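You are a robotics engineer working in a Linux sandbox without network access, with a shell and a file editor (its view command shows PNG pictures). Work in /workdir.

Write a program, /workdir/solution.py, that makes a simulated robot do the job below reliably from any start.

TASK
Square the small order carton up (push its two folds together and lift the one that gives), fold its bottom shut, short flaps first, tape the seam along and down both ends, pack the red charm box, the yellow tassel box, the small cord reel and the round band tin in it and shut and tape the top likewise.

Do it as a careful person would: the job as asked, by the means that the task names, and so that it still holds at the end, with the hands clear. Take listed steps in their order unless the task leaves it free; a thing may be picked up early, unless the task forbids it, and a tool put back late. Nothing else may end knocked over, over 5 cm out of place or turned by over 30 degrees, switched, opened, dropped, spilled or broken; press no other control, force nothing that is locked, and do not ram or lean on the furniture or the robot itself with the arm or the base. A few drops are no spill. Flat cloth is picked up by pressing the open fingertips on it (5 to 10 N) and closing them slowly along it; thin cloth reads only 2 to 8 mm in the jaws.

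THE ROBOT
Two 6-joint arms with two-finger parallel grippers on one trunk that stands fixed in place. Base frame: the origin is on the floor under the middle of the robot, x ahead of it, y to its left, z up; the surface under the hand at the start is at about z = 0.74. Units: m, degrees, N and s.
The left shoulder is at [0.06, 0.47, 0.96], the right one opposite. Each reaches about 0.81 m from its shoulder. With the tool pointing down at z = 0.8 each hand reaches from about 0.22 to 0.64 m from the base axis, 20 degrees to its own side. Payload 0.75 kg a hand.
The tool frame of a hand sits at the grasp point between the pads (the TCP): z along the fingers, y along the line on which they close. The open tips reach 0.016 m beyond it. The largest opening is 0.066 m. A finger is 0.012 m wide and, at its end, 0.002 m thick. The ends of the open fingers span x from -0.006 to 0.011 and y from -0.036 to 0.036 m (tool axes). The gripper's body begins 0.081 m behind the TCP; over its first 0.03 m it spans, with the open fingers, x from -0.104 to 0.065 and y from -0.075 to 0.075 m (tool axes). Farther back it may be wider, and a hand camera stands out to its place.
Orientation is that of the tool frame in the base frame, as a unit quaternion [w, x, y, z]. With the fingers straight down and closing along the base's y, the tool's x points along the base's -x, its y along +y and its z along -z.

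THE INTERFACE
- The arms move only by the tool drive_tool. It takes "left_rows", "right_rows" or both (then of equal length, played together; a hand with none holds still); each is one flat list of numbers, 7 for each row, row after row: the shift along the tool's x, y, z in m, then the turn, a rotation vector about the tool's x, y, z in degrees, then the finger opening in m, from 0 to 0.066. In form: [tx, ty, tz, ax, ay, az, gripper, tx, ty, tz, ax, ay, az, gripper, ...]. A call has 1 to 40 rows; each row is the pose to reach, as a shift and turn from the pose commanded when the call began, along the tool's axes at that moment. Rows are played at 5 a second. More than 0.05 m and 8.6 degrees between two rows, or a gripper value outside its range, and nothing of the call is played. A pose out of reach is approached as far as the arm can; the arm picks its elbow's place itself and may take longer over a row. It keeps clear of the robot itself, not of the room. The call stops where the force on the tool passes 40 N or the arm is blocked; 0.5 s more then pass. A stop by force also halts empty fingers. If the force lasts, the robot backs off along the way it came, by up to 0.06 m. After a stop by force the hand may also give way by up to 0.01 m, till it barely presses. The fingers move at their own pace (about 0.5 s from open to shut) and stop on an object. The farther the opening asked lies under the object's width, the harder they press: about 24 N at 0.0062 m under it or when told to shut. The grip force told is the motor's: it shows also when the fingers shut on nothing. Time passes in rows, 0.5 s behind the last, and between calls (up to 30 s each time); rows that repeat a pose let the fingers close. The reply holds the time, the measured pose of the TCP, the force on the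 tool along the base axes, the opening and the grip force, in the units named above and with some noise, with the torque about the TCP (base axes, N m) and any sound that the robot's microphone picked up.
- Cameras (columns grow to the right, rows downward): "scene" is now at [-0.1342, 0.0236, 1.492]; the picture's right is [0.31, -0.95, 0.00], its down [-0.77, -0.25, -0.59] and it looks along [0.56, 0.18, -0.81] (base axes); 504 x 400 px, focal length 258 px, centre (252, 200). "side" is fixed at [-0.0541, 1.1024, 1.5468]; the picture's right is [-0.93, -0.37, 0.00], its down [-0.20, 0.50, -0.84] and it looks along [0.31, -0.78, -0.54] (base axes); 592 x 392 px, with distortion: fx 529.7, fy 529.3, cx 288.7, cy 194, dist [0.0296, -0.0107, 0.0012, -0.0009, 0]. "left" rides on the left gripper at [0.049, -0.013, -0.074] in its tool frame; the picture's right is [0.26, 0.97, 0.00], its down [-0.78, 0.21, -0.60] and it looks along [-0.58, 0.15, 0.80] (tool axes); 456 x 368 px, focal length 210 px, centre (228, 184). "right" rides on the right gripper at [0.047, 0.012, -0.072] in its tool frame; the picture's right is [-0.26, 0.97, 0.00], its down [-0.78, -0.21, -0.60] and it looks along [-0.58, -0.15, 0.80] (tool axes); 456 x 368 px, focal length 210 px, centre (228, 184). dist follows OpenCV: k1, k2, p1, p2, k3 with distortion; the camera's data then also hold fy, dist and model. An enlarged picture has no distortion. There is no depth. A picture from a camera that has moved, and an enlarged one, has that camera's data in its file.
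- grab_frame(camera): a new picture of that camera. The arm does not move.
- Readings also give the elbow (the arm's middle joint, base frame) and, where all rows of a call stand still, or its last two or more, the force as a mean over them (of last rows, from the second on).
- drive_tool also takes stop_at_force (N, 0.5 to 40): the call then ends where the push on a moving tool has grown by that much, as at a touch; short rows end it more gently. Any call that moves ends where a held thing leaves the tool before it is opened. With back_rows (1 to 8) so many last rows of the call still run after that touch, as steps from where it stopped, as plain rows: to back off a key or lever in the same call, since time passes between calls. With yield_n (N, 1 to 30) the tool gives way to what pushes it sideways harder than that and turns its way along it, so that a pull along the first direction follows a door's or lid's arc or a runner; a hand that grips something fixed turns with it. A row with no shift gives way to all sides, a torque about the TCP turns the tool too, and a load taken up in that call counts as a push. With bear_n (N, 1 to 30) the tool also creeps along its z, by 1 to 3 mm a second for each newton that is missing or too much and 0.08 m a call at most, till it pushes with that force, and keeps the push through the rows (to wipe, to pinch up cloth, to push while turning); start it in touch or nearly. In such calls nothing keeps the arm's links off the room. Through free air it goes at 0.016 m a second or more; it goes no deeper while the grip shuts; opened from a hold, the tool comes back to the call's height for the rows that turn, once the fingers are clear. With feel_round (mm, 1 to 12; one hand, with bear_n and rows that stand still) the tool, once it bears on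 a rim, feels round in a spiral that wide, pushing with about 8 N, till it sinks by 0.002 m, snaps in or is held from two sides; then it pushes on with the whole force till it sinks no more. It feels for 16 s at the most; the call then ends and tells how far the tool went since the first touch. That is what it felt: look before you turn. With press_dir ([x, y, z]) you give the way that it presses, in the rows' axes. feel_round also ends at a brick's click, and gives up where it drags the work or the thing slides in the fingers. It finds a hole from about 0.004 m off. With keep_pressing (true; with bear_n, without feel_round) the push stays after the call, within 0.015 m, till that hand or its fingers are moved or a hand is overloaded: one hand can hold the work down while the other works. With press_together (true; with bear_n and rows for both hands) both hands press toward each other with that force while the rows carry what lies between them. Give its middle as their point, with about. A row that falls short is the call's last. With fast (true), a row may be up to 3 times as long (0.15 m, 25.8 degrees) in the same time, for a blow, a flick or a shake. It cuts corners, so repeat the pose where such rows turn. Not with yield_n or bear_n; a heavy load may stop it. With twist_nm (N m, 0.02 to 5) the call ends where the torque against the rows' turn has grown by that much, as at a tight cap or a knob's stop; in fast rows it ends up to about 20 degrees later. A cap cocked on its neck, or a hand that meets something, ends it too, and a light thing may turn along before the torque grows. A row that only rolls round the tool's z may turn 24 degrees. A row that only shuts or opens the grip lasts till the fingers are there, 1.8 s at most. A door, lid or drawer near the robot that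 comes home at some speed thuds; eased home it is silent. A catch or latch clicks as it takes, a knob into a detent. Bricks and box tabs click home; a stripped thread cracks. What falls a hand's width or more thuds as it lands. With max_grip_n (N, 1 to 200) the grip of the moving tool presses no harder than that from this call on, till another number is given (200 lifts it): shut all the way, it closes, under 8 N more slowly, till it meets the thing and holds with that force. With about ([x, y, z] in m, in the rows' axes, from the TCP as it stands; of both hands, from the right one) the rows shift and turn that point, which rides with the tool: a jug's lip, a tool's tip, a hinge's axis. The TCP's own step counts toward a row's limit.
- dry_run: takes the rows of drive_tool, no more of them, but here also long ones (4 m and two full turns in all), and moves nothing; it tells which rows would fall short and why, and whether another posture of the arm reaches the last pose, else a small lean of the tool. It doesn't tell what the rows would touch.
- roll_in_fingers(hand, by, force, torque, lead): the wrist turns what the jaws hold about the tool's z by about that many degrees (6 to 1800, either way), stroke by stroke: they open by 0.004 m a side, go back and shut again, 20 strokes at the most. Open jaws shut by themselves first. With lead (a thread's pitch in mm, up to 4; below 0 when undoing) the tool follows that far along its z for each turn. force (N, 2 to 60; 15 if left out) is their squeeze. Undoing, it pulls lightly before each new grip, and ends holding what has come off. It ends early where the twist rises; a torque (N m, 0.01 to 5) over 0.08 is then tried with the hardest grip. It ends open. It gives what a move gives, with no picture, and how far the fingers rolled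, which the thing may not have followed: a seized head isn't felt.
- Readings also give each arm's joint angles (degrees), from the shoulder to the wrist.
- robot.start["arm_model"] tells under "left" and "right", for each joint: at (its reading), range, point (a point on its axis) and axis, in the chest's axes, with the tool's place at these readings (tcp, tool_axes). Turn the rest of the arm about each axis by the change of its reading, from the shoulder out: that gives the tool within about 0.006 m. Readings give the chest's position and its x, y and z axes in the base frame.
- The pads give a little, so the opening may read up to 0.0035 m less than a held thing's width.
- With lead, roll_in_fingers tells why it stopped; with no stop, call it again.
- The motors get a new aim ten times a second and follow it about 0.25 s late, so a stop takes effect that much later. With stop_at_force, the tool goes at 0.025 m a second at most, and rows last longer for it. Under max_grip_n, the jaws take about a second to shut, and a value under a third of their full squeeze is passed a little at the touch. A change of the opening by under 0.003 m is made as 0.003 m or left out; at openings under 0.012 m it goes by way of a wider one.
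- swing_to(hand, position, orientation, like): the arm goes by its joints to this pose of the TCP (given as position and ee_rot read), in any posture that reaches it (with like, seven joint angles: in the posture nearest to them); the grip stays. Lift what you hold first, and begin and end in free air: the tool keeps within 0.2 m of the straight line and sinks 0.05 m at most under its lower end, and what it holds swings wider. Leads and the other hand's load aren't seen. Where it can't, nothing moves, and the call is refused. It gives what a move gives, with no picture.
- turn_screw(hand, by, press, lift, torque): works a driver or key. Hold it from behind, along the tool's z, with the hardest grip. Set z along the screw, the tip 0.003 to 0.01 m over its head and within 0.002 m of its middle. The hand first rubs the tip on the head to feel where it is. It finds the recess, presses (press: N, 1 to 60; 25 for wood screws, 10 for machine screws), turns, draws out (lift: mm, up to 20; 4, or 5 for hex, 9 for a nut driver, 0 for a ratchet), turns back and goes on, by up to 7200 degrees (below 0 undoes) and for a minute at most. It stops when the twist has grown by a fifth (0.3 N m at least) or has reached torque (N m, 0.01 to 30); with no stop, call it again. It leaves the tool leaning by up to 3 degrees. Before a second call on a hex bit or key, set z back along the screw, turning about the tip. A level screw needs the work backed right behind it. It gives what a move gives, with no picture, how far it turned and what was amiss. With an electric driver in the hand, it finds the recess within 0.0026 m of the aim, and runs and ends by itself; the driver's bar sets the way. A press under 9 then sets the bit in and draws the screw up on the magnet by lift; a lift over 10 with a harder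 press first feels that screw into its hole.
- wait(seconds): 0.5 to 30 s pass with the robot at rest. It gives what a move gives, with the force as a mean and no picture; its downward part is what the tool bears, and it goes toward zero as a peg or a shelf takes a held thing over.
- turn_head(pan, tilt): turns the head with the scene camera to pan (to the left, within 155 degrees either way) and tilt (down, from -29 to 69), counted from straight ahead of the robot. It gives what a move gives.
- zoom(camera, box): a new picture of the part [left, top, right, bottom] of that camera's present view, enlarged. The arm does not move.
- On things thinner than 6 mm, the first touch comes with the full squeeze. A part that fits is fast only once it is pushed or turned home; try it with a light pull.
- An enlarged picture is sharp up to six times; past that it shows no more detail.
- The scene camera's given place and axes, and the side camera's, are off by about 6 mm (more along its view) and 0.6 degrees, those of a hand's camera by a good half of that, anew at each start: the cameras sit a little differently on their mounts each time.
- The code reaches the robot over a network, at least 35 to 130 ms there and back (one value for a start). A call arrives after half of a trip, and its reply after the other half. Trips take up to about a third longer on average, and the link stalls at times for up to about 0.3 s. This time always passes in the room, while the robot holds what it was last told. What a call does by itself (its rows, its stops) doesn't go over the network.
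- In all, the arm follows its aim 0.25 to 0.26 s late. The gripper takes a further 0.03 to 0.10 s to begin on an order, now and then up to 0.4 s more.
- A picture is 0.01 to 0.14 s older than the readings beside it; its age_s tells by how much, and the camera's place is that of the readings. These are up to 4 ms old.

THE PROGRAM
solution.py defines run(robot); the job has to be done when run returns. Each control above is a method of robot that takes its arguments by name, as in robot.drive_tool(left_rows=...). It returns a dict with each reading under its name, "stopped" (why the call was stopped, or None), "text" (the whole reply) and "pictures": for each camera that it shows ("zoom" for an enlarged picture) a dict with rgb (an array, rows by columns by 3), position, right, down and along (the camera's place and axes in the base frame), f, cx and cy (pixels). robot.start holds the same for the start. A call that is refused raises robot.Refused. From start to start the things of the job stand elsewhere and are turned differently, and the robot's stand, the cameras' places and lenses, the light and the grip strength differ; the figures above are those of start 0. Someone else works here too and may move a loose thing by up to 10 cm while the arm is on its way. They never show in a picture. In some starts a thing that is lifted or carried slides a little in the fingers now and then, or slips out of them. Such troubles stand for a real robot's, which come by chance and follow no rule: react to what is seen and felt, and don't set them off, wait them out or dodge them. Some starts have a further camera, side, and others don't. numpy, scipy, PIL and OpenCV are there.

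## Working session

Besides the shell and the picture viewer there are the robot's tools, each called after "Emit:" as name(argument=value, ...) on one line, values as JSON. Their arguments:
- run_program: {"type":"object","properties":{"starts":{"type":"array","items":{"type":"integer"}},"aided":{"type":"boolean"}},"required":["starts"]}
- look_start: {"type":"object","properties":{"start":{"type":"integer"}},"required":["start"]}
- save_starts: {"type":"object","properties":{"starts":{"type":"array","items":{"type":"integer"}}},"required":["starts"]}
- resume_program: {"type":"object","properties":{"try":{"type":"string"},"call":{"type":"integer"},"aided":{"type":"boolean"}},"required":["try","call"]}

Start 0 reads:
t: 0.0
left_position: [0.3378, 0.2458, 1.0045]
left_ee_rot: [-0.004, 0.002, 1.0, 0.005]
left_force: [-0.5, 0.4, 0.3]
left_moment: [-0.01, -0.05, -0.01]
left_finger_gap: 0.066
left_gripper_force: 0.1
left_joint angles: [39.0, 0.9, 0.0, 99.6, -0.1, 80.3, 38.8]
left_elbow: [0.1099, 0.4289, 1.2591]
right_position: [0.2867, -0.0256, 1.0446]
right_ee_rot: [-0.003, -0.003, 1.0, -0.008]
right_force: [0.4, 0.1, -1.2]
right_moment: [0.01, -0.01, -0.03]
right_finger_gap: 0.066
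right_gripper_force: 0.2
right_joint angles: [63.0, 31.8, 0.0, 46.5, 0.0, 102.7, 62.6]
right_elbow: [0.1551, -0.284, 1.184]
chest position: [0.0, 0.0, 0.9601]
chest axes: [[1.0, 0.0, 0.0], [0.0, 1.0, 0.0], [0.0, 0.0, 1.0]]
head pan, tilt: [17.9, 54.1]
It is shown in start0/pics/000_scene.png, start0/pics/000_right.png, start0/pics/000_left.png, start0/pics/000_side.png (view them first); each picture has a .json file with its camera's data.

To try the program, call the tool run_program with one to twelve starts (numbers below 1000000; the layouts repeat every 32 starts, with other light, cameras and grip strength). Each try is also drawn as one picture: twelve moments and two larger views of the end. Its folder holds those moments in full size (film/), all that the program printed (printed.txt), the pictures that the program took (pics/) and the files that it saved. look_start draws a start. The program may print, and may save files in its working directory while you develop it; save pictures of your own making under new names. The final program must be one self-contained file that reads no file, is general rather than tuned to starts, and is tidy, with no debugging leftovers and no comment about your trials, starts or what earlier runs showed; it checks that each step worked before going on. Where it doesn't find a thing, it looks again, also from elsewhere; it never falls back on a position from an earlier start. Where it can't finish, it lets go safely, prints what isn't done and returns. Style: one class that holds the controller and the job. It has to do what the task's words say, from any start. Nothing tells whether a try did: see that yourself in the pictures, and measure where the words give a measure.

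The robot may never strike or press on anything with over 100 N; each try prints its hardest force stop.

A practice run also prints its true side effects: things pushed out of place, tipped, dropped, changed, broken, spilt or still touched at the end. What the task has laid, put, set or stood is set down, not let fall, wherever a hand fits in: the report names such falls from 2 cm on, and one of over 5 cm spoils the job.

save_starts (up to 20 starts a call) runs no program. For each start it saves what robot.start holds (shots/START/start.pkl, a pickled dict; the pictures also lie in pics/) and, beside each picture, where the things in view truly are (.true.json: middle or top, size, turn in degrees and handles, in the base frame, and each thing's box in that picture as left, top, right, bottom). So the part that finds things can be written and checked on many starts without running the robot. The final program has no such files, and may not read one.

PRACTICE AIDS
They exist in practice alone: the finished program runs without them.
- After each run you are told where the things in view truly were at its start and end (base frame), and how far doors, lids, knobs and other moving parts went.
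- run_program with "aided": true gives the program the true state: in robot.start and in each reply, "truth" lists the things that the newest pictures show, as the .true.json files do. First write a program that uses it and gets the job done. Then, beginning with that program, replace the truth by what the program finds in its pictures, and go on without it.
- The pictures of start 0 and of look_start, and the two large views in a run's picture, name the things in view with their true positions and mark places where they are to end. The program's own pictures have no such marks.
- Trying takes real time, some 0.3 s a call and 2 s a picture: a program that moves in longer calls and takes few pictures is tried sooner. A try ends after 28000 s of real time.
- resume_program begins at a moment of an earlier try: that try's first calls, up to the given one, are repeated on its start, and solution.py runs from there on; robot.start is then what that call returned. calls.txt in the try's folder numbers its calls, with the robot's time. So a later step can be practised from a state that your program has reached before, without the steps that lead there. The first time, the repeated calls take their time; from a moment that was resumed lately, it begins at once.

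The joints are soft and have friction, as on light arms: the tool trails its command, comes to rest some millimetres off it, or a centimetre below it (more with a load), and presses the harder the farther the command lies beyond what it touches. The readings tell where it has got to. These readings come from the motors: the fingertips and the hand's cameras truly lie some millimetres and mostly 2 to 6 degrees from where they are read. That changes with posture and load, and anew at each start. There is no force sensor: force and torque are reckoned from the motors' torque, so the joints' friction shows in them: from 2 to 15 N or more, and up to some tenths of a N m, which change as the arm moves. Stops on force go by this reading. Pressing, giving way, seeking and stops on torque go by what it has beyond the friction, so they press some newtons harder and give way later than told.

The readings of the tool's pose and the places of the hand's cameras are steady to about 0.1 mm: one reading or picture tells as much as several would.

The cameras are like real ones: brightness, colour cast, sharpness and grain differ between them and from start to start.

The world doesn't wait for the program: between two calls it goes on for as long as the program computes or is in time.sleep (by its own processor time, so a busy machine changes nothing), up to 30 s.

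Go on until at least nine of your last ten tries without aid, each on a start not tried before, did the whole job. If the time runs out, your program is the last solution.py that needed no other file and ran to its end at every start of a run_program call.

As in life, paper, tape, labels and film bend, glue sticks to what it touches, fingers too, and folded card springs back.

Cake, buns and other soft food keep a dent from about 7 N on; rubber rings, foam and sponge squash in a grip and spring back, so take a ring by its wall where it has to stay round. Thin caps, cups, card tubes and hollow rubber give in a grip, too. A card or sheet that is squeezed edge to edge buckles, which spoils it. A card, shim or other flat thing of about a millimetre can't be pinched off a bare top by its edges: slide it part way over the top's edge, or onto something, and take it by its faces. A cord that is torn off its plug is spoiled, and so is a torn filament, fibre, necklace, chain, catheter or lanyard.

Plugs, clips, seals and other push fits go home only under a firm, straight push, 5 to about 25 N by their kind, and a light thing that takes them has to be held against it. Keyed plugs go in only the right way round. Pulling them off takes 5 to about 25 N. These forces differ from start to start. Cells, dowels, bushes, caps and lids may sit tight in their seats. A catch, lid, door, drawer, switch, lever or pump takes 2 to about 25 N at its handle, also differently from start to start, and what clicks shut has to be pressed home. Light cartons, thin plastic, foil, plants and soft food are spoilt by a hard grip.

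```bash
cd /workdir; ls -laR . | head -50; cat start0/pics/*.json; nproc; free -g; python3 --version
```

```text
.:
total 16
drwxr-xr-x  4 agent agent 4096 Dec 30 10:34 .
drwxr-xr-x 22 root  root  4096 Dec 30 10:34 ..
drwxr-xr-x  2 agent agent 4096 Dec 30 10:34 pics
drwxr-xr-x  3 agent agent 4096 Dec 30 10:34 start0

./pics:
total 8
drwxr-xr-x 2 agent agent 4096 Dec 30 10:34 .
drwxr-xr-x 4 agent agent 4096 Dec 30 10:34 ..

./start0:
total 12
drwxr-xr-x 3 agent agent 4096 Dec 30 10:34 .
drwxr-xr-x 4 agent agent 4096 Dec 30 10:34 ..
drwxr-xr-x 2 agent agent 4096 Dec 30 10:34 pics

./start0/pics:
total 1072
drwxr-xr-x 2 agent agent   4096 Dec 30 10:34 .
drwxr-xr-x 3 agent agent   4096 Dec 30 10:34 ..
-rw-r--r-- 1 agent agent    194 Jan  1  1970 000_left.json
-rw-r--r-- 1 agent agent 222793 Jan  1  1970 000_left.png
-rw-r--r-- 1 agent agent    198 Jan  1  1970 000_right.json
-rw-r--r-- 1 agent agent 215499 Jan  1  1970 000_right.png
-rw-r--r-- 1 agent agent    198 Jan  1  1970 000_scene.json
-rw-r--r-- 1 agent agent 336356 Jan  1  1970 000_scene.png
-rw-r--r-- 1 agent agent    277 Jan  1  1970 000_side.json
-rw-r--r-- 1 agent agent 288604 Jan  1  1970 000_side.png
{"position": [0.2888, 0.2321, 1.0783], "right": [-0.253, 0.9674, 0.0119], "down": [0.781, 0.197, 0.5926], "along": [0.571, 0.1593, -0.8054], "f": 209.6, "cx": 228.0, "cy": 184.0, "age_s": 0.019}{"position": [0.24, -0.0124, 1.1168], "right": [0.2512, 0.9678, -0.0168], "down": [0.7811, -0.1925, 0.594], "along": [0.5717, -0.1624, -0.8043], "f": 209.6, "cx": 228.0, "cy": 184.0, "age_s": 0.034}{"position": [-0.1342, 0.0236, 1.492], "right": [0.3079, -0.9514, 0.0], "down": [-0.7705, -0.2493, -0.5866], "along": [0.5581, 0.1806, -0.8099], "f": 257.5, "cx": 252.0, "cy": 200.0, "age_s": 0.033}{"position": [-0.0541, 1.1024,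 1.5468], "right": [-0.9274, -0.374, 0.0], "down": [-0.2017, 0.5002, -0.8421], "along": [0.3149, -0.781, -0.5393], "f": 529.7, "cx": 288.7, "cy": 194.0, "fy": 529.3, "dist": [0.0296, -0.0107, 0.0012, -0.0009, 0], "model": "radial", "age_s": 0.032}2
               total        used        free      shared  buff/cache   available
Mem:               3           0           3           0           0           3
Swap:              0           0           0
Python 3.13.15
```

View /workdir/start0/pics/000_scene.png

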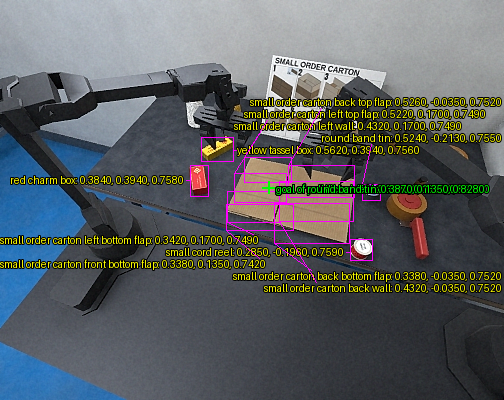

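View /workdir/start0/pics/000_side.png

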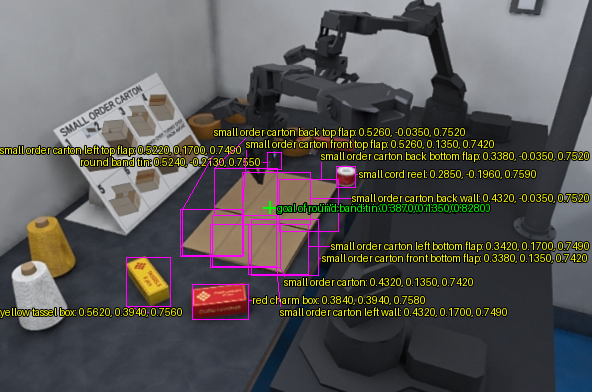

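View /workdir/start0/pics/000_left.png

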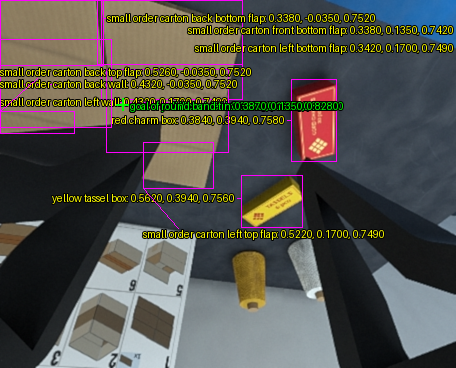

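View /workdir/start0/pics/000_right.png

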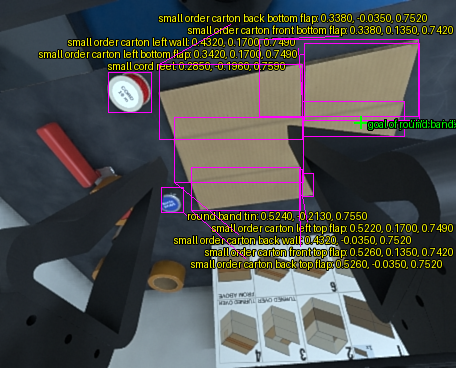

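Emit:
save_starts(starts=[0,1,2,3,4,5,6,7,8,9,10,11,12,13,14,15,16,17,18,19])

```text
shots/0: start.pkl, pics/000_scene.true.json, pics/000_right.true.json, pics/000_left.true.json, pics/000_side.true.json
shots/1: start.pkl, pics/000_scene.true.json, pics/000_right.true.json, pics/000_left.true.json, pics/000_side.true.json
shots/2: start.pkl, pics/000_scene.true.json, pics/000_right.true.json, pics/000_left.true.json, pics/000_side.true.json
shots/3: start.pkl, pics/000_scene.true.json, pics/000_right.true.json, pics/000_left.true.json, pics/000_side.true.json
shots/4: start.pkl, pics/000_scene.true.json, pics/000_right.true.json, pics/000_left.true.json, pics/000_side.true.json
shots/5: start.pkl, pics/000_scene.true.json, pics/000_right.true.json, pics/000_left.true.json, pics/000_side.true.json
shots/6: start.pkl, pics/000_scene.true.json, pics/000_right.true.json, pics/000_left.true.json, pics/000_side.true.json
shots/7: start.pkl, pics/000_scene.true.json, pics/000_right.true.json, pics/000_left.true.json, pics/000_side.true.json
shots/8: start.pkl, pics/000_scene.true.json, pics/000_right.true.json, pics/000_left.true.json, pics/000_side.true.json
shots/9: start.pkl, pics/000_scene.true.json, pics/000_right.true.json, pics/000_left.true.json, pics/000_side.true.json
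shots/10: start.pkl, pics/000_scene.true.json, pics/000_right.true.json, pics/000_left.true.json, pics/000_side.true.json
shots/11: start.pkl, pics/000_scene.true.json, pics/000_right.true.json, pics/000_left.true.json, pics/000_side.true.json
shots/12: start.pkl, pics/000_scene.true.json, pics/000_right.true.json, pics/000_left.true.json, pics/000_side.true.json
shots/13: start.pkl, pics/000_scene.true.json, pics/000_right.true.json, pics/000_left.true.json, pics/000_side.true.json
shots/14: start.pkl, pics/000_scene.true.json, pics/000_right.true.json, pics/000_left.true.json, pics/000_side.true.json
shots/15: start.pkl, pics/000_scene.true.json, pics/000_right.true.json, pics/000_left.true.json, pics/000_side.true.json
shots/16: start.pkl, pics/000_scene.true.json, pics/000_right.true.json, pics/000_left.true.json, pics/000_side.true.json
shots/17: start.pkl, pics/000_scene.true.json, pics/000_right.true.json, pics/000_left.true.json, pics/000_side.true.json
shots/18: start.pkl, pics/000_scene.true.json, pics/000_right.true.json, pics/000_left.true.json, pics/000_side.true.json
shots/19: start.pkl, pics/000_scene.true.json, pics/000_right.true.json, pics/000_left.true.json, pics/000_side.true.json
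```

```bash
cd /workdir; ls; ls shots/0 shots/0/pics; cat shots/0/pics/000_scene.true.json | python3 -m json.tool --compact | head -c 9000; echo; python3 -c "
import pickle
d=pickle.load(open('shots/0/start.pkl','rb'))
for k,v in d.items():
    if k=='pictures':
        for c,p in v.items(): print(c,{a:(b.shape if hasattr(b,'shape') and b.ndim>1 else b) for a,b in p.items()})
    else: print(k,':',v)
"
```

```text
pics
shots
start0
shots/0:
pics
start.pkl

shots/0/pics:
000_left.json
000_left.png
000_left.true.json
000_right.json
000_right.png
000_right.true.json
000_scene.json
000_scene.png
000_scene.true.json
000_side.json
000_side.png
000_side.true.json
{"time_s":0.0,"things":[{"name":"small order carton","centre":[0.432,0.135,0.742],"size":[0.24,0.101,0.004],"yaw":-90.0,"tilt":0,"foot_top_z":[0.74,0.743]},{"name":"red charm box","centre":[0.384,0.394,0.758],"size":[0.11,0.052,0.036],"yaw":-149.0,"tilt":0,"foot_top_z":[0.74,0.776],"box":[190,165,208,196]},{"name":"small order carton inside","top":[0.387,0.135,0.828],"size":[0.228,0.158],"yaw":-90.0},{"name":"yellow tassel box","centre":[0.562,0.394,0.756],"size":[0.125,0.045,0.032],"yaw":148.0,"tilt":0,"foot_top_z":[0.74,0.772],"box":[201,137,233,161]},{"name":"small cord reel","centre":[0.285,-0.196,0.759],"size":[0.054,0.054,0.038],"yaw":19.0,"tilt":0,"foot_top_z":[0.74,0.778],"box":[350,239,372,260]},{"name":"round band tin","centre":[0.524,-0.213,0.755],"size":[0.054,0.054,0.03],"yaw":101.0,"tilt":0,"foot_top_z":[0.74,0.77],"box":[362,184,380,200]},{"name":"small order carton left bottom flap","centre":[0.342,0.17,0.749],"handles":[[0.307,0.143,0.75]],"moves":"turns","axis":[0.0,-1.0,0.03],"pivot":[0.385,0.17,0.749],"now":0.0,"shut_open":[90.0,0.0],"box":[227,191,279,222]},{"name":"small order carton left wall","centre":[0.432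,0.17,0.749],"moves":"turns","axis":[-1.0,0.0,0.0],"pivot":[0.432,0.085,0.75],"now":2.0,"shut_open":[90.0,0.0],"box":[234,173,286,202]},{"name":"small order carton front bottom flap","centre":[0.338,0.135,0.742],"handles":[[0.303,0.174,0.742]],"moves":"turns","axis":[0.0,1.0,0.0],"pivot":[0.381,0.135,0.742],"now":0.0,"shut_open":[90.0,0.0],"box":[226,204,293,230]},{"name":"small order carton back bottom flap","centre":[0.338,-0.035,0.752],"handles":[[0.303,-0.074,0.752]],"moves":"turns","axis":[0.0,-1.0,0.0],"pivot":[0.381,-0.035,0.752],"now":0.0,"shut_open":[90.0,0.0],"box":[274,203,349,243]},{"name":"small order carton left top flap","centre":[0.522,0.17,0.749],"handles":[[0.557,0.17,0.749]],"moves":"turns","axis":[0.0,1.0,-0.03],"pivot":[0.479,0.17,0.749],"now":0.0,"shut_open":[90.0,0.0],"box":[244,157,291,182]},{"name":"small order carton back wall","centre":[0.432,-0.035,0.752],"moves":"turns","axis":[-1.0,0.0,0.0],"pivot":[0.432,-0.155,0.75],"now":178.0,"shut_open":[90.0,0.0],"box":[279,181,353,221]},{"name":"small order carton front top flap","centre":[0.526,0.135,0.742],"handles":[[0.561,0.135,0.742]],"moves":"turns","axis":[0.0,-1.0,0.0],"pivot":[0.483,0.135,0.742],"now":0.0,"shut_open":[90.0,0.0]},{"name":"small order carton back top flap","centre":[0.526,-0.035,0.752],"handles":[[0.561,-0.035,0.752]],"moves":"turns","axis":[0.0,1.0,0.0],"pivot":[0.483,-0.035,0.752],"now":0.0,"shut_open":[90.0,0.0],"box":[288,165,354,197]}]}

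stopped : None
text : t: 0.0
left_position: [0.3378, 0.2458, 1.0045]
left_ee_rot: [-0.004, 0.002, 1.0, 0.005]
left_force: [-0.5, 0.4, 0.3]
left_moment: [-0.01, -0.05, -0.01]
left_finger_gap: 0.066
left_gripper_force: 0.1
left_joint angles: [39.0, 0.9, 0.0, 99.6, -0.1, 80.3, 38.8]
left_elbow: [0.1099, 0.4289, 1.2591]
right_position: [0.2867, -0.0256, 1.0446]
right_ee_rot: [-0.003, -0.003, 1.0, -0.008]
right_force: [0.4, 0.1, -1.2]
right_moment: [0.01, -0.01, -0.03]
right_finger_gap: 0.066
right_gripper_force: 0.2
right_joint angles: [63.0, 31.8, 0.0, 46.5, 0.0, 102.7, 62.6]
right_elbow: [0.1551, -0.284, 1.184]
chest position: [0.0, 0.0, 0.9601]
chest axes: [[1.0, 0.0, 0.0], [0.0, 1.0, 0.0], [0.0, 0.0, 1.0]]
head pan, tilt: [17.9, 54.1]
t : 0.0
left_position : [0.3378, 0.2458, 1.0045]
left_ee_rot : [-0.004, 0.002, 1.0, 0.005]
left_force : [-0.5, 0.4, 0.3]
left_moment : [-0.01, -0.05, -0.01]
left_finger_gap : 0.066
left_gripper_force : 0.1
left_joint angles : [39.0, 0.9, 0.0, 99.6, -0.1, 80.3, 38.8]
left_elbow : [0.1099, 0.4289, 1.2591]
right_position : [0.2867, -0.0256, 1.0446]
right_ee_rot : [-0.003, -0.003, 1.0, -0.008]
right_force : [0.4, 0.1, -1.2]
right_moment : [0.01, -0.01, -0.03]
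right_finger_gap : 0.066
right_gripper_force : 0.2
right_joint angles : [63.0, 31.8, 0.0, 46.5, 0.0, 102.7, 62.6]
right_elbow : [0.1551, -0.284, 1.184]
chest position : [0.0, 0.0, 0.9601]
chest axes : [[1.0, 0.0, 0.0], [0.0, 1.0, 0.0], [0.0, 0.0, 1.0]]
head pan, tilt : [17.9, 54.1]
scene {'position': array([-0.1342,  0.0236,  1.492 ]), 'right': array([ 0.3079, -0.9514,  0.    ]), 'down': array([-0.7705, -0.2493, -0.5866]), 'along': array([ 0.5581,  0.1806, -0.8099]), 'f': 257.5, 'cx': 252.0, 'cy': 200.0, 'age_s': 0.033, 'rgb': (400, 504, 3)}
right {'position': array([ 0.24  , -0.0124,  1.1168]), 'right': array([ 0.2512,  0.9678, -0.0168]), 'down': array([ 0.7811, -0.1925,  0.594 ]), 'along': array([ 0.5717, -0.1624, -0.8043]), 'f': 209.6, 'cx': 228.0, 'cy': 184.0, 'age_s': 0.034, 'rgb': (368, 456, 3)}
left {'position': array([0.2888, 0.2321, 1.0783]), 'right': array([-0.253 ,  0.9674,  0.0119]), 'down': array([0.781 , 0.197 , 0.5926]), 'along': array([ 0.571 ,  0.1593, -0.8054]), 'f': 209.6, 'cx': 228.0, 'cy': 184.0, 'age_s': 0.019, 'rgb': (368, 456, 3)}
side {'position': array([-0.0541,  1.1024,  1.5468]), 'right': array([-0.9274, -0.374 ,  0.    ]), 'down': array([-0.2017,  0.5002, -0.8421]), 'along': array([ 0.3149, -0.781 , -0.5393]), 'f': 529.7, 'cx': 288.7, 'cy': 194.0, 'fy': 529.3, 'dist': array([ 0.0296, -0.0107,  0.0012, -0.0009,  0.    ]), 'model': 'radial', 'age_s': 0.032, 'rgb': (392, 592, 3)}
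arm_model : {'left': {'at': [38.99, 0.94, 0.0, 99.58, -0.13, 80.26, 38.81], 'range': [[-175.0, 175.0], [-104.0, 70.0], [0.0, 0.0], [2.0, 178.0], [-175.0, 175.0], [-105.0, 126.0], [-175.0, 175.0]], 'point': [[0.06, 0.47, -0.048], [0.06, 0.47, 0.0], [0.06, 0.47, 0.0], [0.1101, 0.4295, 0.299], [0.2629, 0.3057, 0.2625], [0.3393, 0.2438, 0.2443], [0.3384, 0.2449, 0.1395]], 'axis': [[0.0, 0.0, -1.0], [0.6292, 0.7772, 0.0], [0.0, 0.0, 0.0], [0.6292, 0.7772, 0.0], [-0.7642, 0.6187, 0.1824], [0.6296, 0.777, 0.0022], [0.009, -0.0102, 0.9999]], 'slides': [False, False, False, False, False, False, False], 'tcp': [0.3376, 0.2459, 0.0445], 'tool_axes': [[-1.0, 0.0028, 0.0082], [0.0029, 0.9999, 0.0101], [-0.0082, 0.0102, -0.9999]]}, 'right': {'at': [62.96, 31.8, 0.0, 46.51, 0.03, 102.7, 62.65], 'range': [[-175.0, 175.0], [-104.0, 70.0], [0.0, 0.0], [2.0, 178.0], [-175.0, 175.0], [-105.0, 126.0], [-175.0, 175.0]], 'point': [[0.06, -0.47, -0.0481], [0.06, -0.47, 0.0], [0.06, -0.47, 0.0], [0.1549, -0.2841, 0.2236], [0.2439, -0.1097, 0.2642], [0.2884, -0.0225, 0.2844], [0.2875, -0.0241, 0.1797]], 'axis': [[0.0, 0.0, 1.0], [-0.8907, 0.4546, 0.0], [0.0, 0.0, 0.0], [-0.8907, 0.4546, 0.0], [0.4452, 0.8722, 0.2028], [-0.8907, 0.4545, 0.0006], [-0.0085, -0.0154, -0.9998]], 'slides': [False, False, False, False, False, False, False], 'tcp': [0.2868, -0.0256, 0.0847], 'tool_axes': [[-1.0, -0.0047, 0.0078], [-0.0048, 0.9999, -0.0153], [-0.0077, -0.0154, -0.9999]]}}
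```

Emit:
save_starts(starts=[20,21,22,23,24,25,26,27,28,29,30,31])

```text
shots/20: start.pkl, pics/000_scene.true.json, pics/000_right.true.json, pics/000_left.true.json, pics/000_side.true.json
shots/21: start.pkl, pics/000_scene.true.json, pics/000_right.true.json, pics/000_left.true.json, pics/000_side.true.json
shots/22: start.pkl, pics/000_scene.true.json, pics/000_right.true.json, pics/000_left.true.json, pics/000_side.true.json
shots/23: start.pkl, pics/000_scene.true.json, pics/000_right.true.json, pics/000_left.true.json, pics/000_side.true.json
shots/24: start.pkl, pics/000_scene.true.json, pics/000_right.true.json, pics/000_left.true.json, pics/000_side.true.json
shots/25: start.pkl, pics/000_scene.true.json, pics/000_right.true.json, pics/000_left.true.json, pics/000_side.true.json
shots/26: start.pkl, pics/000_scene.true.json, pics/000_right.true.json, pics/000_left.true.json, pics/000_side.true.json
shots/27: start.pkl, pics/000_scene.true.json, pics/000_right.true.json, pics/000_left.true.json, pics/000_side.true.json
shots/28: start.pkl, pics/000_scene.true.json, pics/000_right.true.json, pics/000_left.true.json, pics/000_side.true.json
shots/29: start.pkl, pics/000_scene.true.json, pics/000_right.true.json, pics/000_left.true.json, pics/000_side.true.json
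shots/30: start.pkl, pics/000_scene.true.json, pics/000_right.true.json, pics/000_left.true.json, pics/000_side.true.json
shots/31: start.pkl, pics/000_scene.true.json, pics/000_right.true.json, pics/000_left.true.json, pics/000_side.true.json
```

```bash
cd /workdir; mkdir -p tools view; cat > tools/summ.py <<'E'
import json,glob,pickle
for s in range(32):
    th={}
    for f in glob.glob(f'shots/{s}/pics/*.true.json'):
        for t in json.load(open(f))['things']: th[t['name']]=t
    d=pickle.load(open(f'shots/{s}/start.pkl','rb'))
    print('==',s,list(d['pictures']), d['chest position'], d['arm_model']['left']['point'][1], d['arm_model']['right']['point'][1], d['left_position'], d['right_position'])
    for n,t in th.items():
        if 'flap' in n or 'wall' in n: continue
        print('   ',n,t.get('centre',t.get('top')),t.get('size'),t.get('yaw'))
E
python3 tools/summ.py
```

```text
== 0 ['scene', 'right', 'left', 'side'] [0.0, 0.0, 0.9601] [0.06, 0.47, 0.0] [0.06, -0.47, 0.0] [0.3378, 0.2458, 1.0045] [0.2867, -0.0256, 1.0446]
    small order carton [0.432, 0.135, 0.742] [0.24, 0.101, 0.004] -90.0
    red charm box [0.384, 0.394, 0.758] [0.11, 0.052, 0.036] -149.0
    small order carton inside [0.387, 0.135, 0.828] [0.228, 0.158] -90.0
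    yellow tassel box [0.562, 0.394, 0.756] [0.125, 0.045, 0.032] 148.0
    small cord reel [0.285, -0.196, 0.759] [0.054, 0.054, 0.038] 19.0
    round band tin [0.524, -0.213, 0.755] [0.054, 0.054, 0.03] 101.0
== 1 ['scene', 'right', 'left', 'side'] [-0.0002, -0.0002, 0.9601] [0.06, 0.47, 0.0] [0.06, -0.47, 0.0] [0.3779, 0.2804, 1.0431] [0.3511, -0.0308, 0.9759]
    small order carton [0.382, 0.135, 0.742] [0.24, 0.101, 0.004] -90.0
    red charm box [0.344, 0.331, 0.758] [0.11, 0.052, 0.036] 79.0
    small order carton inside [0.337, 0.135, 0.828] [0.228, 0.158] -90.0
    yellow tassel box [0.461, 0.319, 0.756] [0.125, 0.045, 0.032] 41.0
    small cord reel [0.291, -0.211, 0.759] [0.054, 0.054, 0.038] 142.0
    round band tin [0.402, -0.225, 0.755] [0.054, 0.054, 0.03] -90.0
    red tape gun [0.411, -0.338, 0.769] [0.307, 0.125, 0.058] 5.0
    carton leaflet [0.766, 0.05, 0.873] [0.42, 0.193, 0.265] -90.0
== 2 ['scene', 'right', 'left', 'side'] [-0.0, 0.0, 0.96] [0.06, 0.47, 0.0] [0.06, -0.47, 0.0] [0.4162, 0.3822, 1.047] [0.2845, -0.0468, 1.0804]
    small order carton [0.464, 0.158, 0.742] [0.24, 0.101, 0.004] -92.0
    red charm box [0.38, 0.356, 0.758] [0.11, 0.052, 0.036] -53.0
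    small order carton inside [0.419, 0.16, 0.828] [0.228, 0.158] -92.0
    yellow tassel box [0.57, 0.349, 0.756] [0.125, 0.045, 0.032] 171.0
    small cord reel [0.293, -0.185, 0.759] [0.054, 0.054, 0.038] -68.0
    round band tin [0.53, -0.217, 0.755] [0.054, 0.054, 0.03] -103.0
    white yarn cone [0.707, 0.55, 0.807] [0.09, 0.09, 0.135] 90.0
== 3 ['scene', 'right', 'left', 'side'] [0.0, 0.0002, 0.96] [0.06, 0.47, 0.0] [0.06, -0.47, 0.0] [0.4081, 0.2927, 0.9766] [0.3375, -0.1017, 0.9928]
    small order carton [0.482, 0.085, 0.742] [0.24, 0.101, 0.004] -90.0
    red charm box [0.385, 0.302, 0.758] [0.11, 0.052, 0.036] 31.0
    small order carton inside [0.437, 0.085, 0.828] [0.228, 0.158] -90.0
    yellow tassel box [0.58, 0.335, 0.756] [0.125, 0.045, 0.032] -119.0
    small cord reel [0.578, -0.247, 0.759] [0.054, 0.054, 0.038] -15.0
    round band tin [0.444, -0.256, 0.755] [0.054, 0.054, 0.03] 23.0
    red tape gun [0.511, -0.388, 0.769] [0.307, 0.125, 0.058] 5.0
    white yarn cone [0.757, 0.5, 0.807] [0.09, 0.09, 0.135] 90.0
== 4 ['scene', 'right', 'left', 'side'] [-0.0001, -0.0, 0.9601] [0.06, 0.47, 0.0] [0.06, -0.47, 0.0] [0.3134, 0.2772, 1.0788] [0.2884, -0.0146, 1.0746]
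    red charm box [0.31, 0.366, 0.758] [0.11, 0.052, 0.036] 0.0
    small order carton inside [0.259, 0.149, 0.828] [0.228, 0.158] -82.0
    yellow tassel box [0.541, 0.374, 0.756] [0.125, 0.045, 0.032] -102.0
    small cord reel [0.362, -0.2, 0.759] [0.054, 0.054, 0.038] 77.0
    round band tin [0.509, -0.179, 0.755] [0.054, 0.054, 0.03] -79.0
== 5 ['scene', 'right', 'left', 'side'] [-0.0, -0.0002, 0.9601] [0.06, 0.47, 0.0] [0.06, -0.47, 0.0] [0.3628, 0.2055, 1.02] [0.2741, -0.0891, 1.0516]
    red charm box [0.51, 0.212, 0.758] [0.11, 0.052, 0.036] 163.0
    small order carton inside [0.387, 0.035, 0.828] [0.228, 0.158] -90.0
    yellow tassel box [0.428, 0.364, 0.756] [0.125, 0.045, 0.032] 176.0
    small cord reel [0.357, -0.335, 0.759] [0.054, 0.054, 0.038] -90.0
    round band tin [0.553, -0.308, 0.755] [0.054, 0.054, 0.03] -155.0
== 6 ['scene', 'right', 'left', 'side'] [0.0001, -0.0001, 0.96] [0.06, 0.47, 0.0] [0.06, -0.47, 0.0] [0.2812, 0.0642, 1.0443] [0.3212, -0.1456, 1.0127]
    small order carton [0.466, -0.043, 0.742] [0.24, 0.101, 0.004] -82.0
    red charm box [0.368, 0.224, 0.758] [0.11, 0.052, 0.036] 154.0
    small order carton inside [0.422, -0.049, 0.828] [0.228, 0.158] -82.0
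    yellow tassel box [0.508, 0.327, 0.756] [0.125, 0.045, 0.032] 67.0
    small cord reel [0.324, -0.385, 0.759] [0.054, 0.054, 0.038] 87.0
    round band tin [0.577, -0.363, 0.755] [0.054, 0.054, 0.03] -115.0
== 7 ['scene', 'right', 'left', 'side'] [-0.0, 0.0, 0.96] [0.06, 0.47, 0.0] [0.06, -0.47, 0.0] [0.3199, 0.1504, 1.0205] [0.3149, -0.1597, 1.037]
    small order carton [0.389, 0.004, 0.742] [0.24, 0.101, 0.004] -74.0
    red charm box [0.346, 0.265, 0.758] [0.11, 0.052, 0.036] 111.0
    small order carton inside [0.347, -0.008, 0.828] [0.228, 0.158] -74.0
    yellow tassel box [0.56, 0.217, 0.756] [0.125, 0.045, 0.032] 19.0
    small cord reel [0.323, -0.343, 0.759] [0.054, 0.054, 0.038] -85.0
    round band tin [0.443, -0.345, 0.755] [0.054, 0.054, 0.03] -13.0
    carton leaflet [0.71, -0.103, 0.873] [0.42, 0.193, 0.265] -86.0
== 8 ['scene', 'right', 'left', 'side'] [-0.0001, -0.0001, 0.96] [0.06, 0.47, 0.0] [0.06, -0.47, 0.0] [0.375, 0.2567, 1.011] [0.2738, -0.0906, 1.0762]
    small order carton [0.426, 0.079, 0.742] [0.24, 0.101, 0.004] -89.0
    red charm box [0.369, 0.319, 0.758] [0.11, 0.052, 0.036] 68.0
    small order carton inside [0.382, 0.079, 0.828] [0.228, 0.158] -89.0
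    yellow tassel box [0.529, 0.276, 0.756] [0.125, 0.045, 0.032] -175.0
    small cord reel [0.635, -0.319, 0.759] [0.054, 0.054, 0.038] -107.0
    round band tin [0.403, -0.295, 0.755] [0.054, 0.054, 0.03] -64.0
== 9 ['scene', 'right', 'left', 'side'] [-0.0002, -0.0001, 0.9601] [0.06, 0.47, 0.0] [0.06, -0.47, 0.0] [0.3504, 0.3713, 1.0498] [0.3472, -0.0604, 1.0078]
    small order carton [0.382, 0.135, 0.742] [0.24, 0.101, 0.004] -90.0
    red charm box [0.346, 0.454, 0.758] [0.11, 0.052, 0.036] -88.0
    small order carton inside [0.337, 0.135, 0.828] [0.228, 0.158] -90.0
    yellow tassel box [0.449, 0.327, 0.756] [0.125, 0.045, 0.032] 96.0
    small cord reel [0.287, -0.217, 0.759] [0.054, 0.054, 0.038] -178.0
    round band tin [0.412, -0.203, 0.755] [0.054, 0.054, 0.03] -73.0
    red tape gun [0.411, -0.338, 0.769] [0.307, 0.125, 0.058] 5.0
    white yarn cone [0.657, 0.55, 0.807] [0.09, 0.09, 0.135] 90.0
== 10 ['scene', 'right', 'left', 'side'] [0.0001, -0.0001, 0.9599] [0.06, 0.47, 0.0] [0.06, -0.47, 0.0] [0.277, 0.0798, 1.0786] [0.3667, -0.1975, 0.9796]
    small order carton [0.403, -0.041, 0.742] [0.24, 0.101, 0.004] -85.0
    red charm box [0.375, 0.216, 0.758] [0.11, 0.052, 0.036] 102.0
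    small order carton inside [0.359, -0.045, 0.828] [0.228, 0.158] -85.0
    yellow tassel box [0.545, 0.146, 0.756] [0.125, 0.045, 0.032] 12.0
    small cord reel [0.36, -0.381, 0.759] [0.054, 0.054, 0.038] -7.0
    round band tin [0.462, -0.375, 0.755] [0.054, 0.054, 0.03] -67.0
    red tape gun [0.562, -0.521, 0.769] [0.307, 0.125, 0.058] 5.0
    carton leaflet [0.781, -0.12, 0.873] [0.42, 0.193, 0.265] -79.0
== 11 ['scene', 'right', 'left', 'side'] [0.0001, 0.0, 0.9599] [0.06, 0.47, 0.0] [0.06, -0.47, 0.0] [0.3295, 0.1255, 1.0087] [0.3655, -0.2007, 0.9776]
    small order carton [0.491, 0.002, 0.742] [0.24, 0.101, 0.004] -112.0
    red charm box [0.395, 0.205, 0.758] [0.11, 0.052, 0.036] 5.0
    small order carton inside [0.449, 0.019, 0.828] [0.228, 0.158] -112.0
    yellow tassel box [0.531, 0.279, 0.756] [0.125, 0.045, 0.032] -41.0
    small cord reel [0.365, -0.31, 0.759] [0.054, 0.054, 0.038] 94.0
    round band tin [0.586, -0.314, 0.755] [0.054, 0.054, 0.03] 77.0
    red tape gun [0.532, -0.528, 0.769] [0.307, 0.125, 0.058] -6.0
== 12 ['scene', 'right', 'left', 'side'] [0.0001, -0.0, 0.9599] [0.06, 0.47, 0.0] [0.06, -0.47, 0.0] [0.3443, 0.2355, 1.0701] [0.3499, -0.0433, 0.9928]
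    small order carton [0.361, 0.128, 0.742] [0.24, 0.101, 0.004] -91.0
    red charm box [0.498, 0.334, 0.758] [0.11, 0.052, 0.036] 43.0
    small order carton inside [0.317, 0.128, 0.828] [0.228, 0.158] -91.0
    yellow tassel box [0.292, 0.39, 0.756] [0.125, 0.045, 0.032] 104.0
    small cord reel [0.383, -0.193, 0.759] [0.054, 0.054, 0.038] 51.0
    round band tin [0.562, -0.161, 0.755] [0.054, 0.054, 0.03] -62.0
    red tape gun [0.472, -0.382, 0.769] [0.307, 0.125, 0.058] -8.0
== 13 ['scene', 'right', 'left', 'side'] [-0.0001, -0.0, 0.96] [0.06, 0.47, 0.0] [0.06, -0.47, 0.0] [0.3523, 0.2922, 1.0771] [0.2842, -0.0498, 1.0491]
    small order carton [0.39, 0.114, 0.742] [0.24, 0.101, 0.004] -79.0
    red charm box [0.389, 0.304, 0.758] [0.11, 0.052, 0.036] 25.0
    small order carton inside [0.346, 0.105, 0.828] [0.228, 0.158] -79.0
    yellow tassel box [0.441, 0.459, 0.756] [0.125, 0.045, 0.032] -27.0
    small cord reel [0.359, -0.315, 0.759] [0.054, 0.054, 0.038] -93.0
    round band tin [0.447, -0.239, 0.755] [0.054, 0.054, 0.03] -118.0
== 14 ['scene', 'right', 'left', 'side'] [0.0001, 0.0001, 0.96] [0.06, 0.47, 0.0] [0.06, -0.47, 0.0] [0.3933, 0.242, 0.9857] [0.3525, -0.0291, 1.0331]
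    small order carton [0.482, 0.135, 0.742] [0.24, 0.101, 0.004] -90.0
    red charm box [0.356, 0.395, 0.758] [0.11, 0.052, 0.036] 78.0
    small order carton inside [0.437, 0.135, 0.828] [0.228, 0.158] -90.0
    yellow tassel box [0.612, 0.344, 0.756] [0.125, 0.045, 0.032] 61.0
    small cord reel [0.357, -0.196, 0.759] [0.054, 0.054, 0.038] 33.0
    round band tin [0.605, -0.202, 0.755] [0.054, 0.054, 0.03] 65.0
    red tape gun [0.511, -0.338, 0.769] [0.307, 0.125, 0.058] 5.0
== 15 ['scene', 'right', 'left', 'side'] [0.0, -0.0, 0.9601] [0.06, 0.47, 0.0] [0.06, -0.47, 0.0] [0.3307, 0.1221, 1.0129] [0.3282, -0.1284, 1.0221]
    red charm box [0.319, 0.254, 0.758] [0.11, 0.052, 0.036] -122.0
    small order carton inside [0.387, 0.035, 0.828] [0.228, 0.158] -90.0
    yellow tassel box [0.512, 0.346, 0.756] [0.125, 0.045, 0.032] 95.0
    small cord reel [0.343, -0.303, 0.759] [0.054, 0.054, 0.038] -100.0
    round band tin [0.452, -0.325, 0.755] [0.054, 0.054, 0.03] -90.0
== 16 ['scene', 'right', 'left', 'side'] [0.0002, -0.0001, 0.96] [0.06, 0.47, 0.0] [0.06, -0.47, 0.0] [0.4259, 0.389, 1.042] [0.3524, -0.0169, 0.9802]
    small order carton [0.385, 0.162, 0.742] [0.24, 0.101, 0.004] -84.0
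    red charm box [0.332, 0.384, 0.758] [0.11, 0.052, 0.036] -144.0
    small order carton inside [0.341, 0.158, 0.828] [0.228, 0.158] -84.0
    yellow tassel box [0.538, 0.353, 0.756] [0.125, 0.045, 0.032] -11.0
    small cord reel [0.287, -0.213, 0.759] [0.054, 0.054, 0.038] 17.0
    round band tin [0.43, -0.17, 0.755] [0.054, 0.054, 0.03] 161.0
    carton leaflet [0.682, 0.056, 0.873] [0.42, 0.193, 0.265] -91.0
    white yarn cone [0.657, 0.55, 0.807] [0.09, 0.09, 0.135] 90.0
== 17 ['scene', 'right', 'left', 'side'] [0.0, -0.0001, 0.9601] [0.06, 0.47, 0.0] [0.06, -0.47, 0.0] [0.3256, 0.1365, 1.0015] [0.2767, -0.0808, 1.0403]
    small order carton [0.424, 0.041, 0.742] [0.24, 0.101, 0.004] -110.0
    red charm box [0.386, 0.251, 0.758] [0.11, 0.052, 0.036] 38.0
    small order carton inside [0.383, 0.056, 0.828] [0.228, 0.158] -110.0
    yellow tassel box [0.499, 0.261, 0.756] [0.125, 0.045, 0.032] -93.0
    small cord reel [0.298, -0.295, 0.759] [0.054, 0.054, 0.038] 89.0
    round band tin [0.467, -0.3, 0.755] [0.054, 0.054, 0.03] -99.0
    carton leaflet [0.714, 0.031, 0.873] [0.42, 0.193, 0.265] -96.0
== 18 ['scene', 'right', 'left', 'side'] [0.0, -0.0001, 0.9601] [0.06, 0.47, 0.0] [0.06, -0.47, 0.0] [0.3851, 0.1607, 0.9774] [0.3382, -0.0981, 0.9884]
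    red charm box [0.323, 0.231, 0.758] [0.11, 0.052, 0.036] 165.0
    small order carton inside [0.31, 0.041, 0.828] [0.228, 0.158] -80.0
    yellow tassel box [0.596, 0.168, 0.756] [0.125, 0.045, 0.032] -22.0
    small cord reel [0.355, -0.274, 0.759] [0.054, 0.054, 0.038] -73.0
    round band tin [0.478, -0.267, 0.755] [0.054, 0.054, 0.03] 123.0
== 19 ['scene', 'right', 'left', 'side'] [0.0001, 0.0, 0.9599] [0.06, 0.47, 0.0] [0.06, -0.47, 0.0] [0.3725, 0.1875, 1.0035] [0.2715, -0.0972, 1.0669]
    red charm box [0.625, 0.243, 0.758] [0.11, 0.052, 0.036] -7.0
    small order carton inside [0.437, 0.085, 0.828] [0.228, 0.158] -90.0
    yellow tassel box [0.554, 0.409, 0.756] [0.125, 0.045, 0.032] 67.0
    small cord reel [0.407, -0.285, 0.759] [0.054, 0.054, 0.038] -90.0
    round band tin [0.55, -0.251, 0.755] [0.054, 0.054, 0.03] 129.0
== 20 ['scene', 'right', 'left', 'side'] [-0.0, -0.0001, 0.9599] [0.06, 0.47, 0.0] [0.06, -0.47, 0.0] [0.3603, 0.2748, 1.058] [0.2846, -0.0459, 1.0775]
    red charm box [0.364, 0.463, 0.758] [0.11, 0.052, 0.036] 10.0
    small order carton inside [0.337, 0.135, 0.828] [0.228, 0.158] -90.0
    yellow tassel box [0.471, 0.34, 0.756] [0.125, 0.045, 0.032] -71.0
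    small cord reel [0.282, -0.219, 0.759] [0.054, 0.054, 0.038] -9.0
    round band tin [0.488, -0.191, 0.755] [0.054, 0.054, 0.03] 83.0
    red tape gun [0.411, -0.338, 0.769] [0.307, 0.125, 0.058] 5.0
== 21 ['scene', 'right', 'left', 'side'] [0.0, 0.0001, 0.9599] [0.06, 0.47, 0.0] [0.06, -0.47, 0.0] [0.3917, 0.221, 0.9752] [0.3464, -0.0603, 0.9757]
    small order carton [0.382, 0.085, 0.742] [0.24, 0.101, 0.004] -90.0
    red charm box [0.314, 0.348, 0.758] [0.11, 0.052, 0.036] -11.0
    small order carton inside [0.337, 0.085, 0.828] [0.228, 0.158] -90.0
    yellow tassel box [0.47, 0.308, 0.756] [0.125, 0.045, 0.032] -64.0
    small cord reel [0.503, -0.247, 0.759] [0.054, 0.054, 0.038] -64.0
    round band tin [0.368, -0.247, 0.755] [0.054, 0.054, 0.03] -72.0
    red tape gun [0.411, -0.388, 0.769] [0.307, 0.125, 0.058] 5.0
    gold yarn cone [0.747, 0.37, 0.807] [0.09, 0.09, 0.135] 90.0
== 22 ['scene', 'right', 'left', 'side'] [0.0, 0.0001, 0.96] [0.06, 0.47, 0.0] [0.06, -0.47, 0.0] [0.3763, 0.1799, 1.0079] [0.2635, -0.1183, 1.077]
    small order carton [0.432, 0.035, 0.742] [0.24, 0.101, 0.004] -90.0
    red charm box [0.332, 0.293, 0.758] [0.11, 0.052, 0.036] 89.0
    small order carton inside [0.387, 0.035, 0.828] [0.228, 0.158] -90.0
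    yellow tassel box [0.544, 0.222, 0.756] [0.125, 0.045, 0.032] -153.0
    small cord reel [0.329, -0.31, 0.759] [0.054, 0.054, 0.038] -69.0
    round band tin [0.5, -0.307, 0.755] [0.054, 0.054, 0.03] 21.0
== 23 ['scene', 'right', 'left', 'side'] [-0.0, -0.0001, 0.9598] [0.06, 0.47, 0.0] [0.06, -0.47, 0.0] [0.3781, 0.3449, 1.0145] [0.3519, -0.0294, 1.0328]
    small order carton [0.388, 0.124, 0.742] [0.24, 0.101, 0.004] -96.0
    red charm box [0.334, 0.393, 0.758] [0.11, 0.052, 0.036] 154.0
    small order carton inside [0.343, 0.129, 0.828] [0.228, 0.158] -96.0
    yellow tassel box [0.482, 0.415, 0.756] [0.125, 0.045, 0.032] -111.0
    small cord reel [0.479, -0.216, 0.759] [0.054, 0.054, 0.038] -105.0
    round band tin [0.563, -0.166, 0.755] [0.054, 0.054, 0.03] -166.0
    white yarn cone [0.707, 0.55, 0.807] [0.09, 0.09, 0.135] 90.0
== 24 ['scene', 'right', 'left', 'side'] [-0.0, -0.0, 0.9602] [0.06, 0.47, 0.0] [0.06, -0.47, 0.0] [0.3461, 0.0629, 0.9805] [0.4072, -0.3148, 1.0783]
    small order carton [0.482, -0.065, 0.742] [0.24, 0.101, 0.004] -90.0
    red charm box [0.353, 0.168, 0.758] [0.11, 0.052, 0.036] 125.0
    small order carton inside [0.437, -0.065, 0.828] [0.228, 0.158] -90.0
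    yellow tassel box [0.481, 0.173, 0.756] [0.125, 0.045, 0.032] 112.0
    small cord reel [0.327, -0.412, 0.759] [0.054, 0.054, 0.038] -28.0
    round band tin [0.586, -0.407, 0.755] [0.054, 0.054, 0.03] 59.0
    red tape gun [0.511, -0.538, 0.769] [0.307, 0.125, 0.058] 5.0
== 25 ['scene', 'right', 'left', 'side'] [0.0001, 0.0002, 0.9602] [0.06, 0.47, 0.0] [0.06, -0.47, 0.0] [0.4398, 0.3693, 1.0252] [0.286, -0.0409, 1.0567]
    small order carton [0.412, 0.124, 0.742] [0.24, 0.101, 0.004] -85.0
    red charm box [0.337, 0.363, 0.758] [0.11, 0.052, 0.036] -141.0
    small order carton inside [0.368, 0.121, 0.828] [0.228, 0.158] -85.0
    yellow tassel box [0.552, 0.297, 0.756] [0.125, 0.045, 0.032] 173.0
    small cord reel [0.375, -0.211, 0.759] [0.054, 0.054, 0.038] -54.0
    round band tin [0.497, -0.199, 0.755] [0.054, 0.054, 0.03] -117.0
    white yarn cone [0.707, 0.55, 0.807] [0.09, 0.09, 0.135] 90.0
    gold yarn cone [0.797, 0.42, 0.807] [0.09, 0.09, 0.135] 90.0
== 26 ['scene', 'right', 'left', 'side'] [-0.0001, -0.0, 0.96] [0.06, 0.47, 0.0] [0.06, -0.47, 0.0] [0.3341, 0.1144, 1.0297] [0.3145, -0.1601, 1.0461]
    red charm box [0.431, 0.269, 0.758] [0.11, 0.052, 0.036] -68.0
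    small order carton inside [0.401, 0.035, 0.828] [0.228, 0.158] -89.0
    yellow tassel box [0.561, 0.282, 0.756] [0.125, 0.045, 0.032] 82.0
    small cord reel [0.358, -0.329, 0.759] [0.054, 0.054, 0.038] 150.0
    round band tin [0.506, -0.326, 0.755] [0.054, 0.054, 0.03] 6.0
== 27 ['scene', 'right', 'left', 'side'] [-0.0001, 0.0001, 0.96] [0.06, 0.47, 0.0] [0.06, -0.47, 0.0] [0.3645, 0.2031, 0.9974] [0.2739, -0.0902, 1.0551]
    red charm box [0.32, 0.327, 0.758] [0.11, 0.052, 0.036] -97.0
    small order carton inside [0.505, 0.02, 0.828] [0.228, 0.158] 173.0
    yellow tassel box [0.478, 0.34, 0.756] [0.125, 0.045, 0.032] -10.0
    small cord reel [0.283, -0.311, 0.759] [0.054, 0.054, 0.038] -137.0
    round band tin [0.402, -0.325, 0.755] [0.054, 0.054, 0.03] -90.0
    white yarn cone [0.657, 0.45, 0.807] [0.09, 0.09, 0.135] 90.0
    gold yarn cone [0.747, 0.32, 0.807] [0.09, 0.09, 0.135] 90.0
== 28 ['scene', 'right', 'left', 'side'] [0.0, -0.0002, 0.9601] [0.06, 0.47, 0.0] [0.06, -0.47, 0.0] [0.3497, 0.3262, 0.9952] [0.2884, -0.0011, 1.01]
    small order carton [0.411, 0.186, 0.742] [0.24, 0.101, 0.004] -77.0
    red charm box [0.352, 0.401, 0.758] [0.11, 0.052, 0.036] -57.0
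    small order carton inside [0.368, 0.176, 0.828] [0.228, 0.158] -77.0
    yellow tassel box [0.602, 0.399, 0.756] [0.125, 0.045, 0.032] 74.0
    small cord reel [0.35, -0.154, 0.759] [0.054, 0.054, 0.038] 115.0
    round band tin [0.496, -0.173, 0.755] [0.054, 0.054, 0.03] -84.0
== 29 ['scene', 'right', 'left', 'side'] [-0.0001, 0.0002, 0.96] [0.06, 0.47, 0.0] [0.06, -0.47, 0.0] [0.315, 0.1594, 1.0459] [0.3249, -0.1377, 1.036]
    small order carton [0.482, 0.035, 0.742] [0.24, 0.101, 0.004] -90.0
    red charm box [0.362, 0.211, 0.758] [0.11, 0.052, 0.036] 143.0
    small order carton inside [0.437, 0.035, 0.828] [0.228, 0.158] -90.0
    yellow tassel box [0.606, 0.255, 0.756] [0.125, 0.045, 0.032] -60.0
    small cord reel [0.352, -0.301, 0.759] [0.054, 0.054, 0.038] -29.0
    round band tin [0.509, -0.313, 0.755] [0.054, 0.054, 0.03] 100.0
== 30 ['scene', 'right', 'left', 'side'] [0.0, -0.0001, 0.9601] [0.06, 0.47, 0.0] [0.06, -0.47, 0.0] [0.3272, 0.2599, 1.0662] [0.2836, -0.0512, 1.0296]
    small order carton [0.391, 0.121, 0.742] [0.24, 0.101, 0.004] -68.0
    red charm box [0.353, 0.405, 0.758] [0.11, 0.052, 0.036] -108.0
    small order carton inside [0.35, 0.104, 0.828] [0.228, 0.158] -68.0
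    yellow tassel box [0.614, 0.361, 0.756] [0.125, 0.045, 0.032] -176.0
    small cord reel [0.335, -0.265, 0.759] [0.054, 0.054, 0.038] -12.0
    round band tin [0.638, -0.129, 0.755] [0.054, 0.054, 0.03] 96.0
== 31 ['scene', 'right', 'left', 'side'] [-0.0, -0.0, 0.96] [0.06, 0.47, 0.0] [0.06, -0.47, 0.0] [0.4333, 0.2699, 1.0009] [0.2758, -0.084, 1.0568]
    small order carton [0.404, 0.063, 0.742] [0.24, 0.101, 0.004] -84.0
    red charm box [0.375, 0.298, 0.758] [0.11, 0.052, 0.036] 52.0
    small order carton inside [0.359, 0.058, 0.828] [0.228, 0.158] -84.0
    yellow tassel box [0.553, 0.326, 0.756] [0.125, 0.045, 0.032] 67.0
    small cord reel [0.308, -0.314, 0.759] [0.054, 0.054, 0.038] -66.0
    round band tin [0.494, -0.25, 0.755] [0.054, 0.054, 0.03] 6.0
    white yarn cone [0.707, 0.5, 0.807] [0.09, 0.09, 0.135] 90.0
    gold yarn cone [0.797, 0.37, 0.807] [0.09, 0.09, 0.135] 90.0
```

```bash
cd /workdir; cat > tools/mont.py <<'E'
import sys,pickle,numpy as np
from PIL import Image,ImageDraw
def mont(ims,cols,out,scale=1.0,labels=None):
    ims=[Image.fromarray(i) if isinstance(i,np.ndarray) else i for i in ims]
    ims=[i.resize((int(i.width*scale),int(i.height*scale)),Image.LANCZOS) for i in ims]
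    w=max(i.width for i in ims);h=max(i.height for i in ims)
    rows=(len(ims)+cols-1)//cols
    M=Image.new('RGB',(w*cols,h*rows))
    for k,i in enumerate(ims):
        M.paste(i,((k%cols)*w,(k//cols)*h))
        if labels: ImageDraw.Draw(M).text(((k%cols)*w+3,(k//cols)*h+3),str(labels[k]),fill=(255,255,0))
    M.save(out)
if __name__=='__main__':
    out=sys.argv[1];cols=int(sys.argv[2]);sc=float(sys.argv[3])
    mont([Image.open(f).convert('RGB') for f in sys.argv[4:]],cols,out,sc,[f.split('/')[-1] for f in sys.argv[4:]])
E
python3 - <<'E'
import sys;sys.path.insert(0,'tools')
from mont import *
ims=[pickle.load(open(f'shots/{s}/start.pkl','rb'))['pictures']['scene']['rgb'] for s in range(12)]
mont(ims,4,'view/a.png',1.0,range(12))
E
```

```text
(no output)
```

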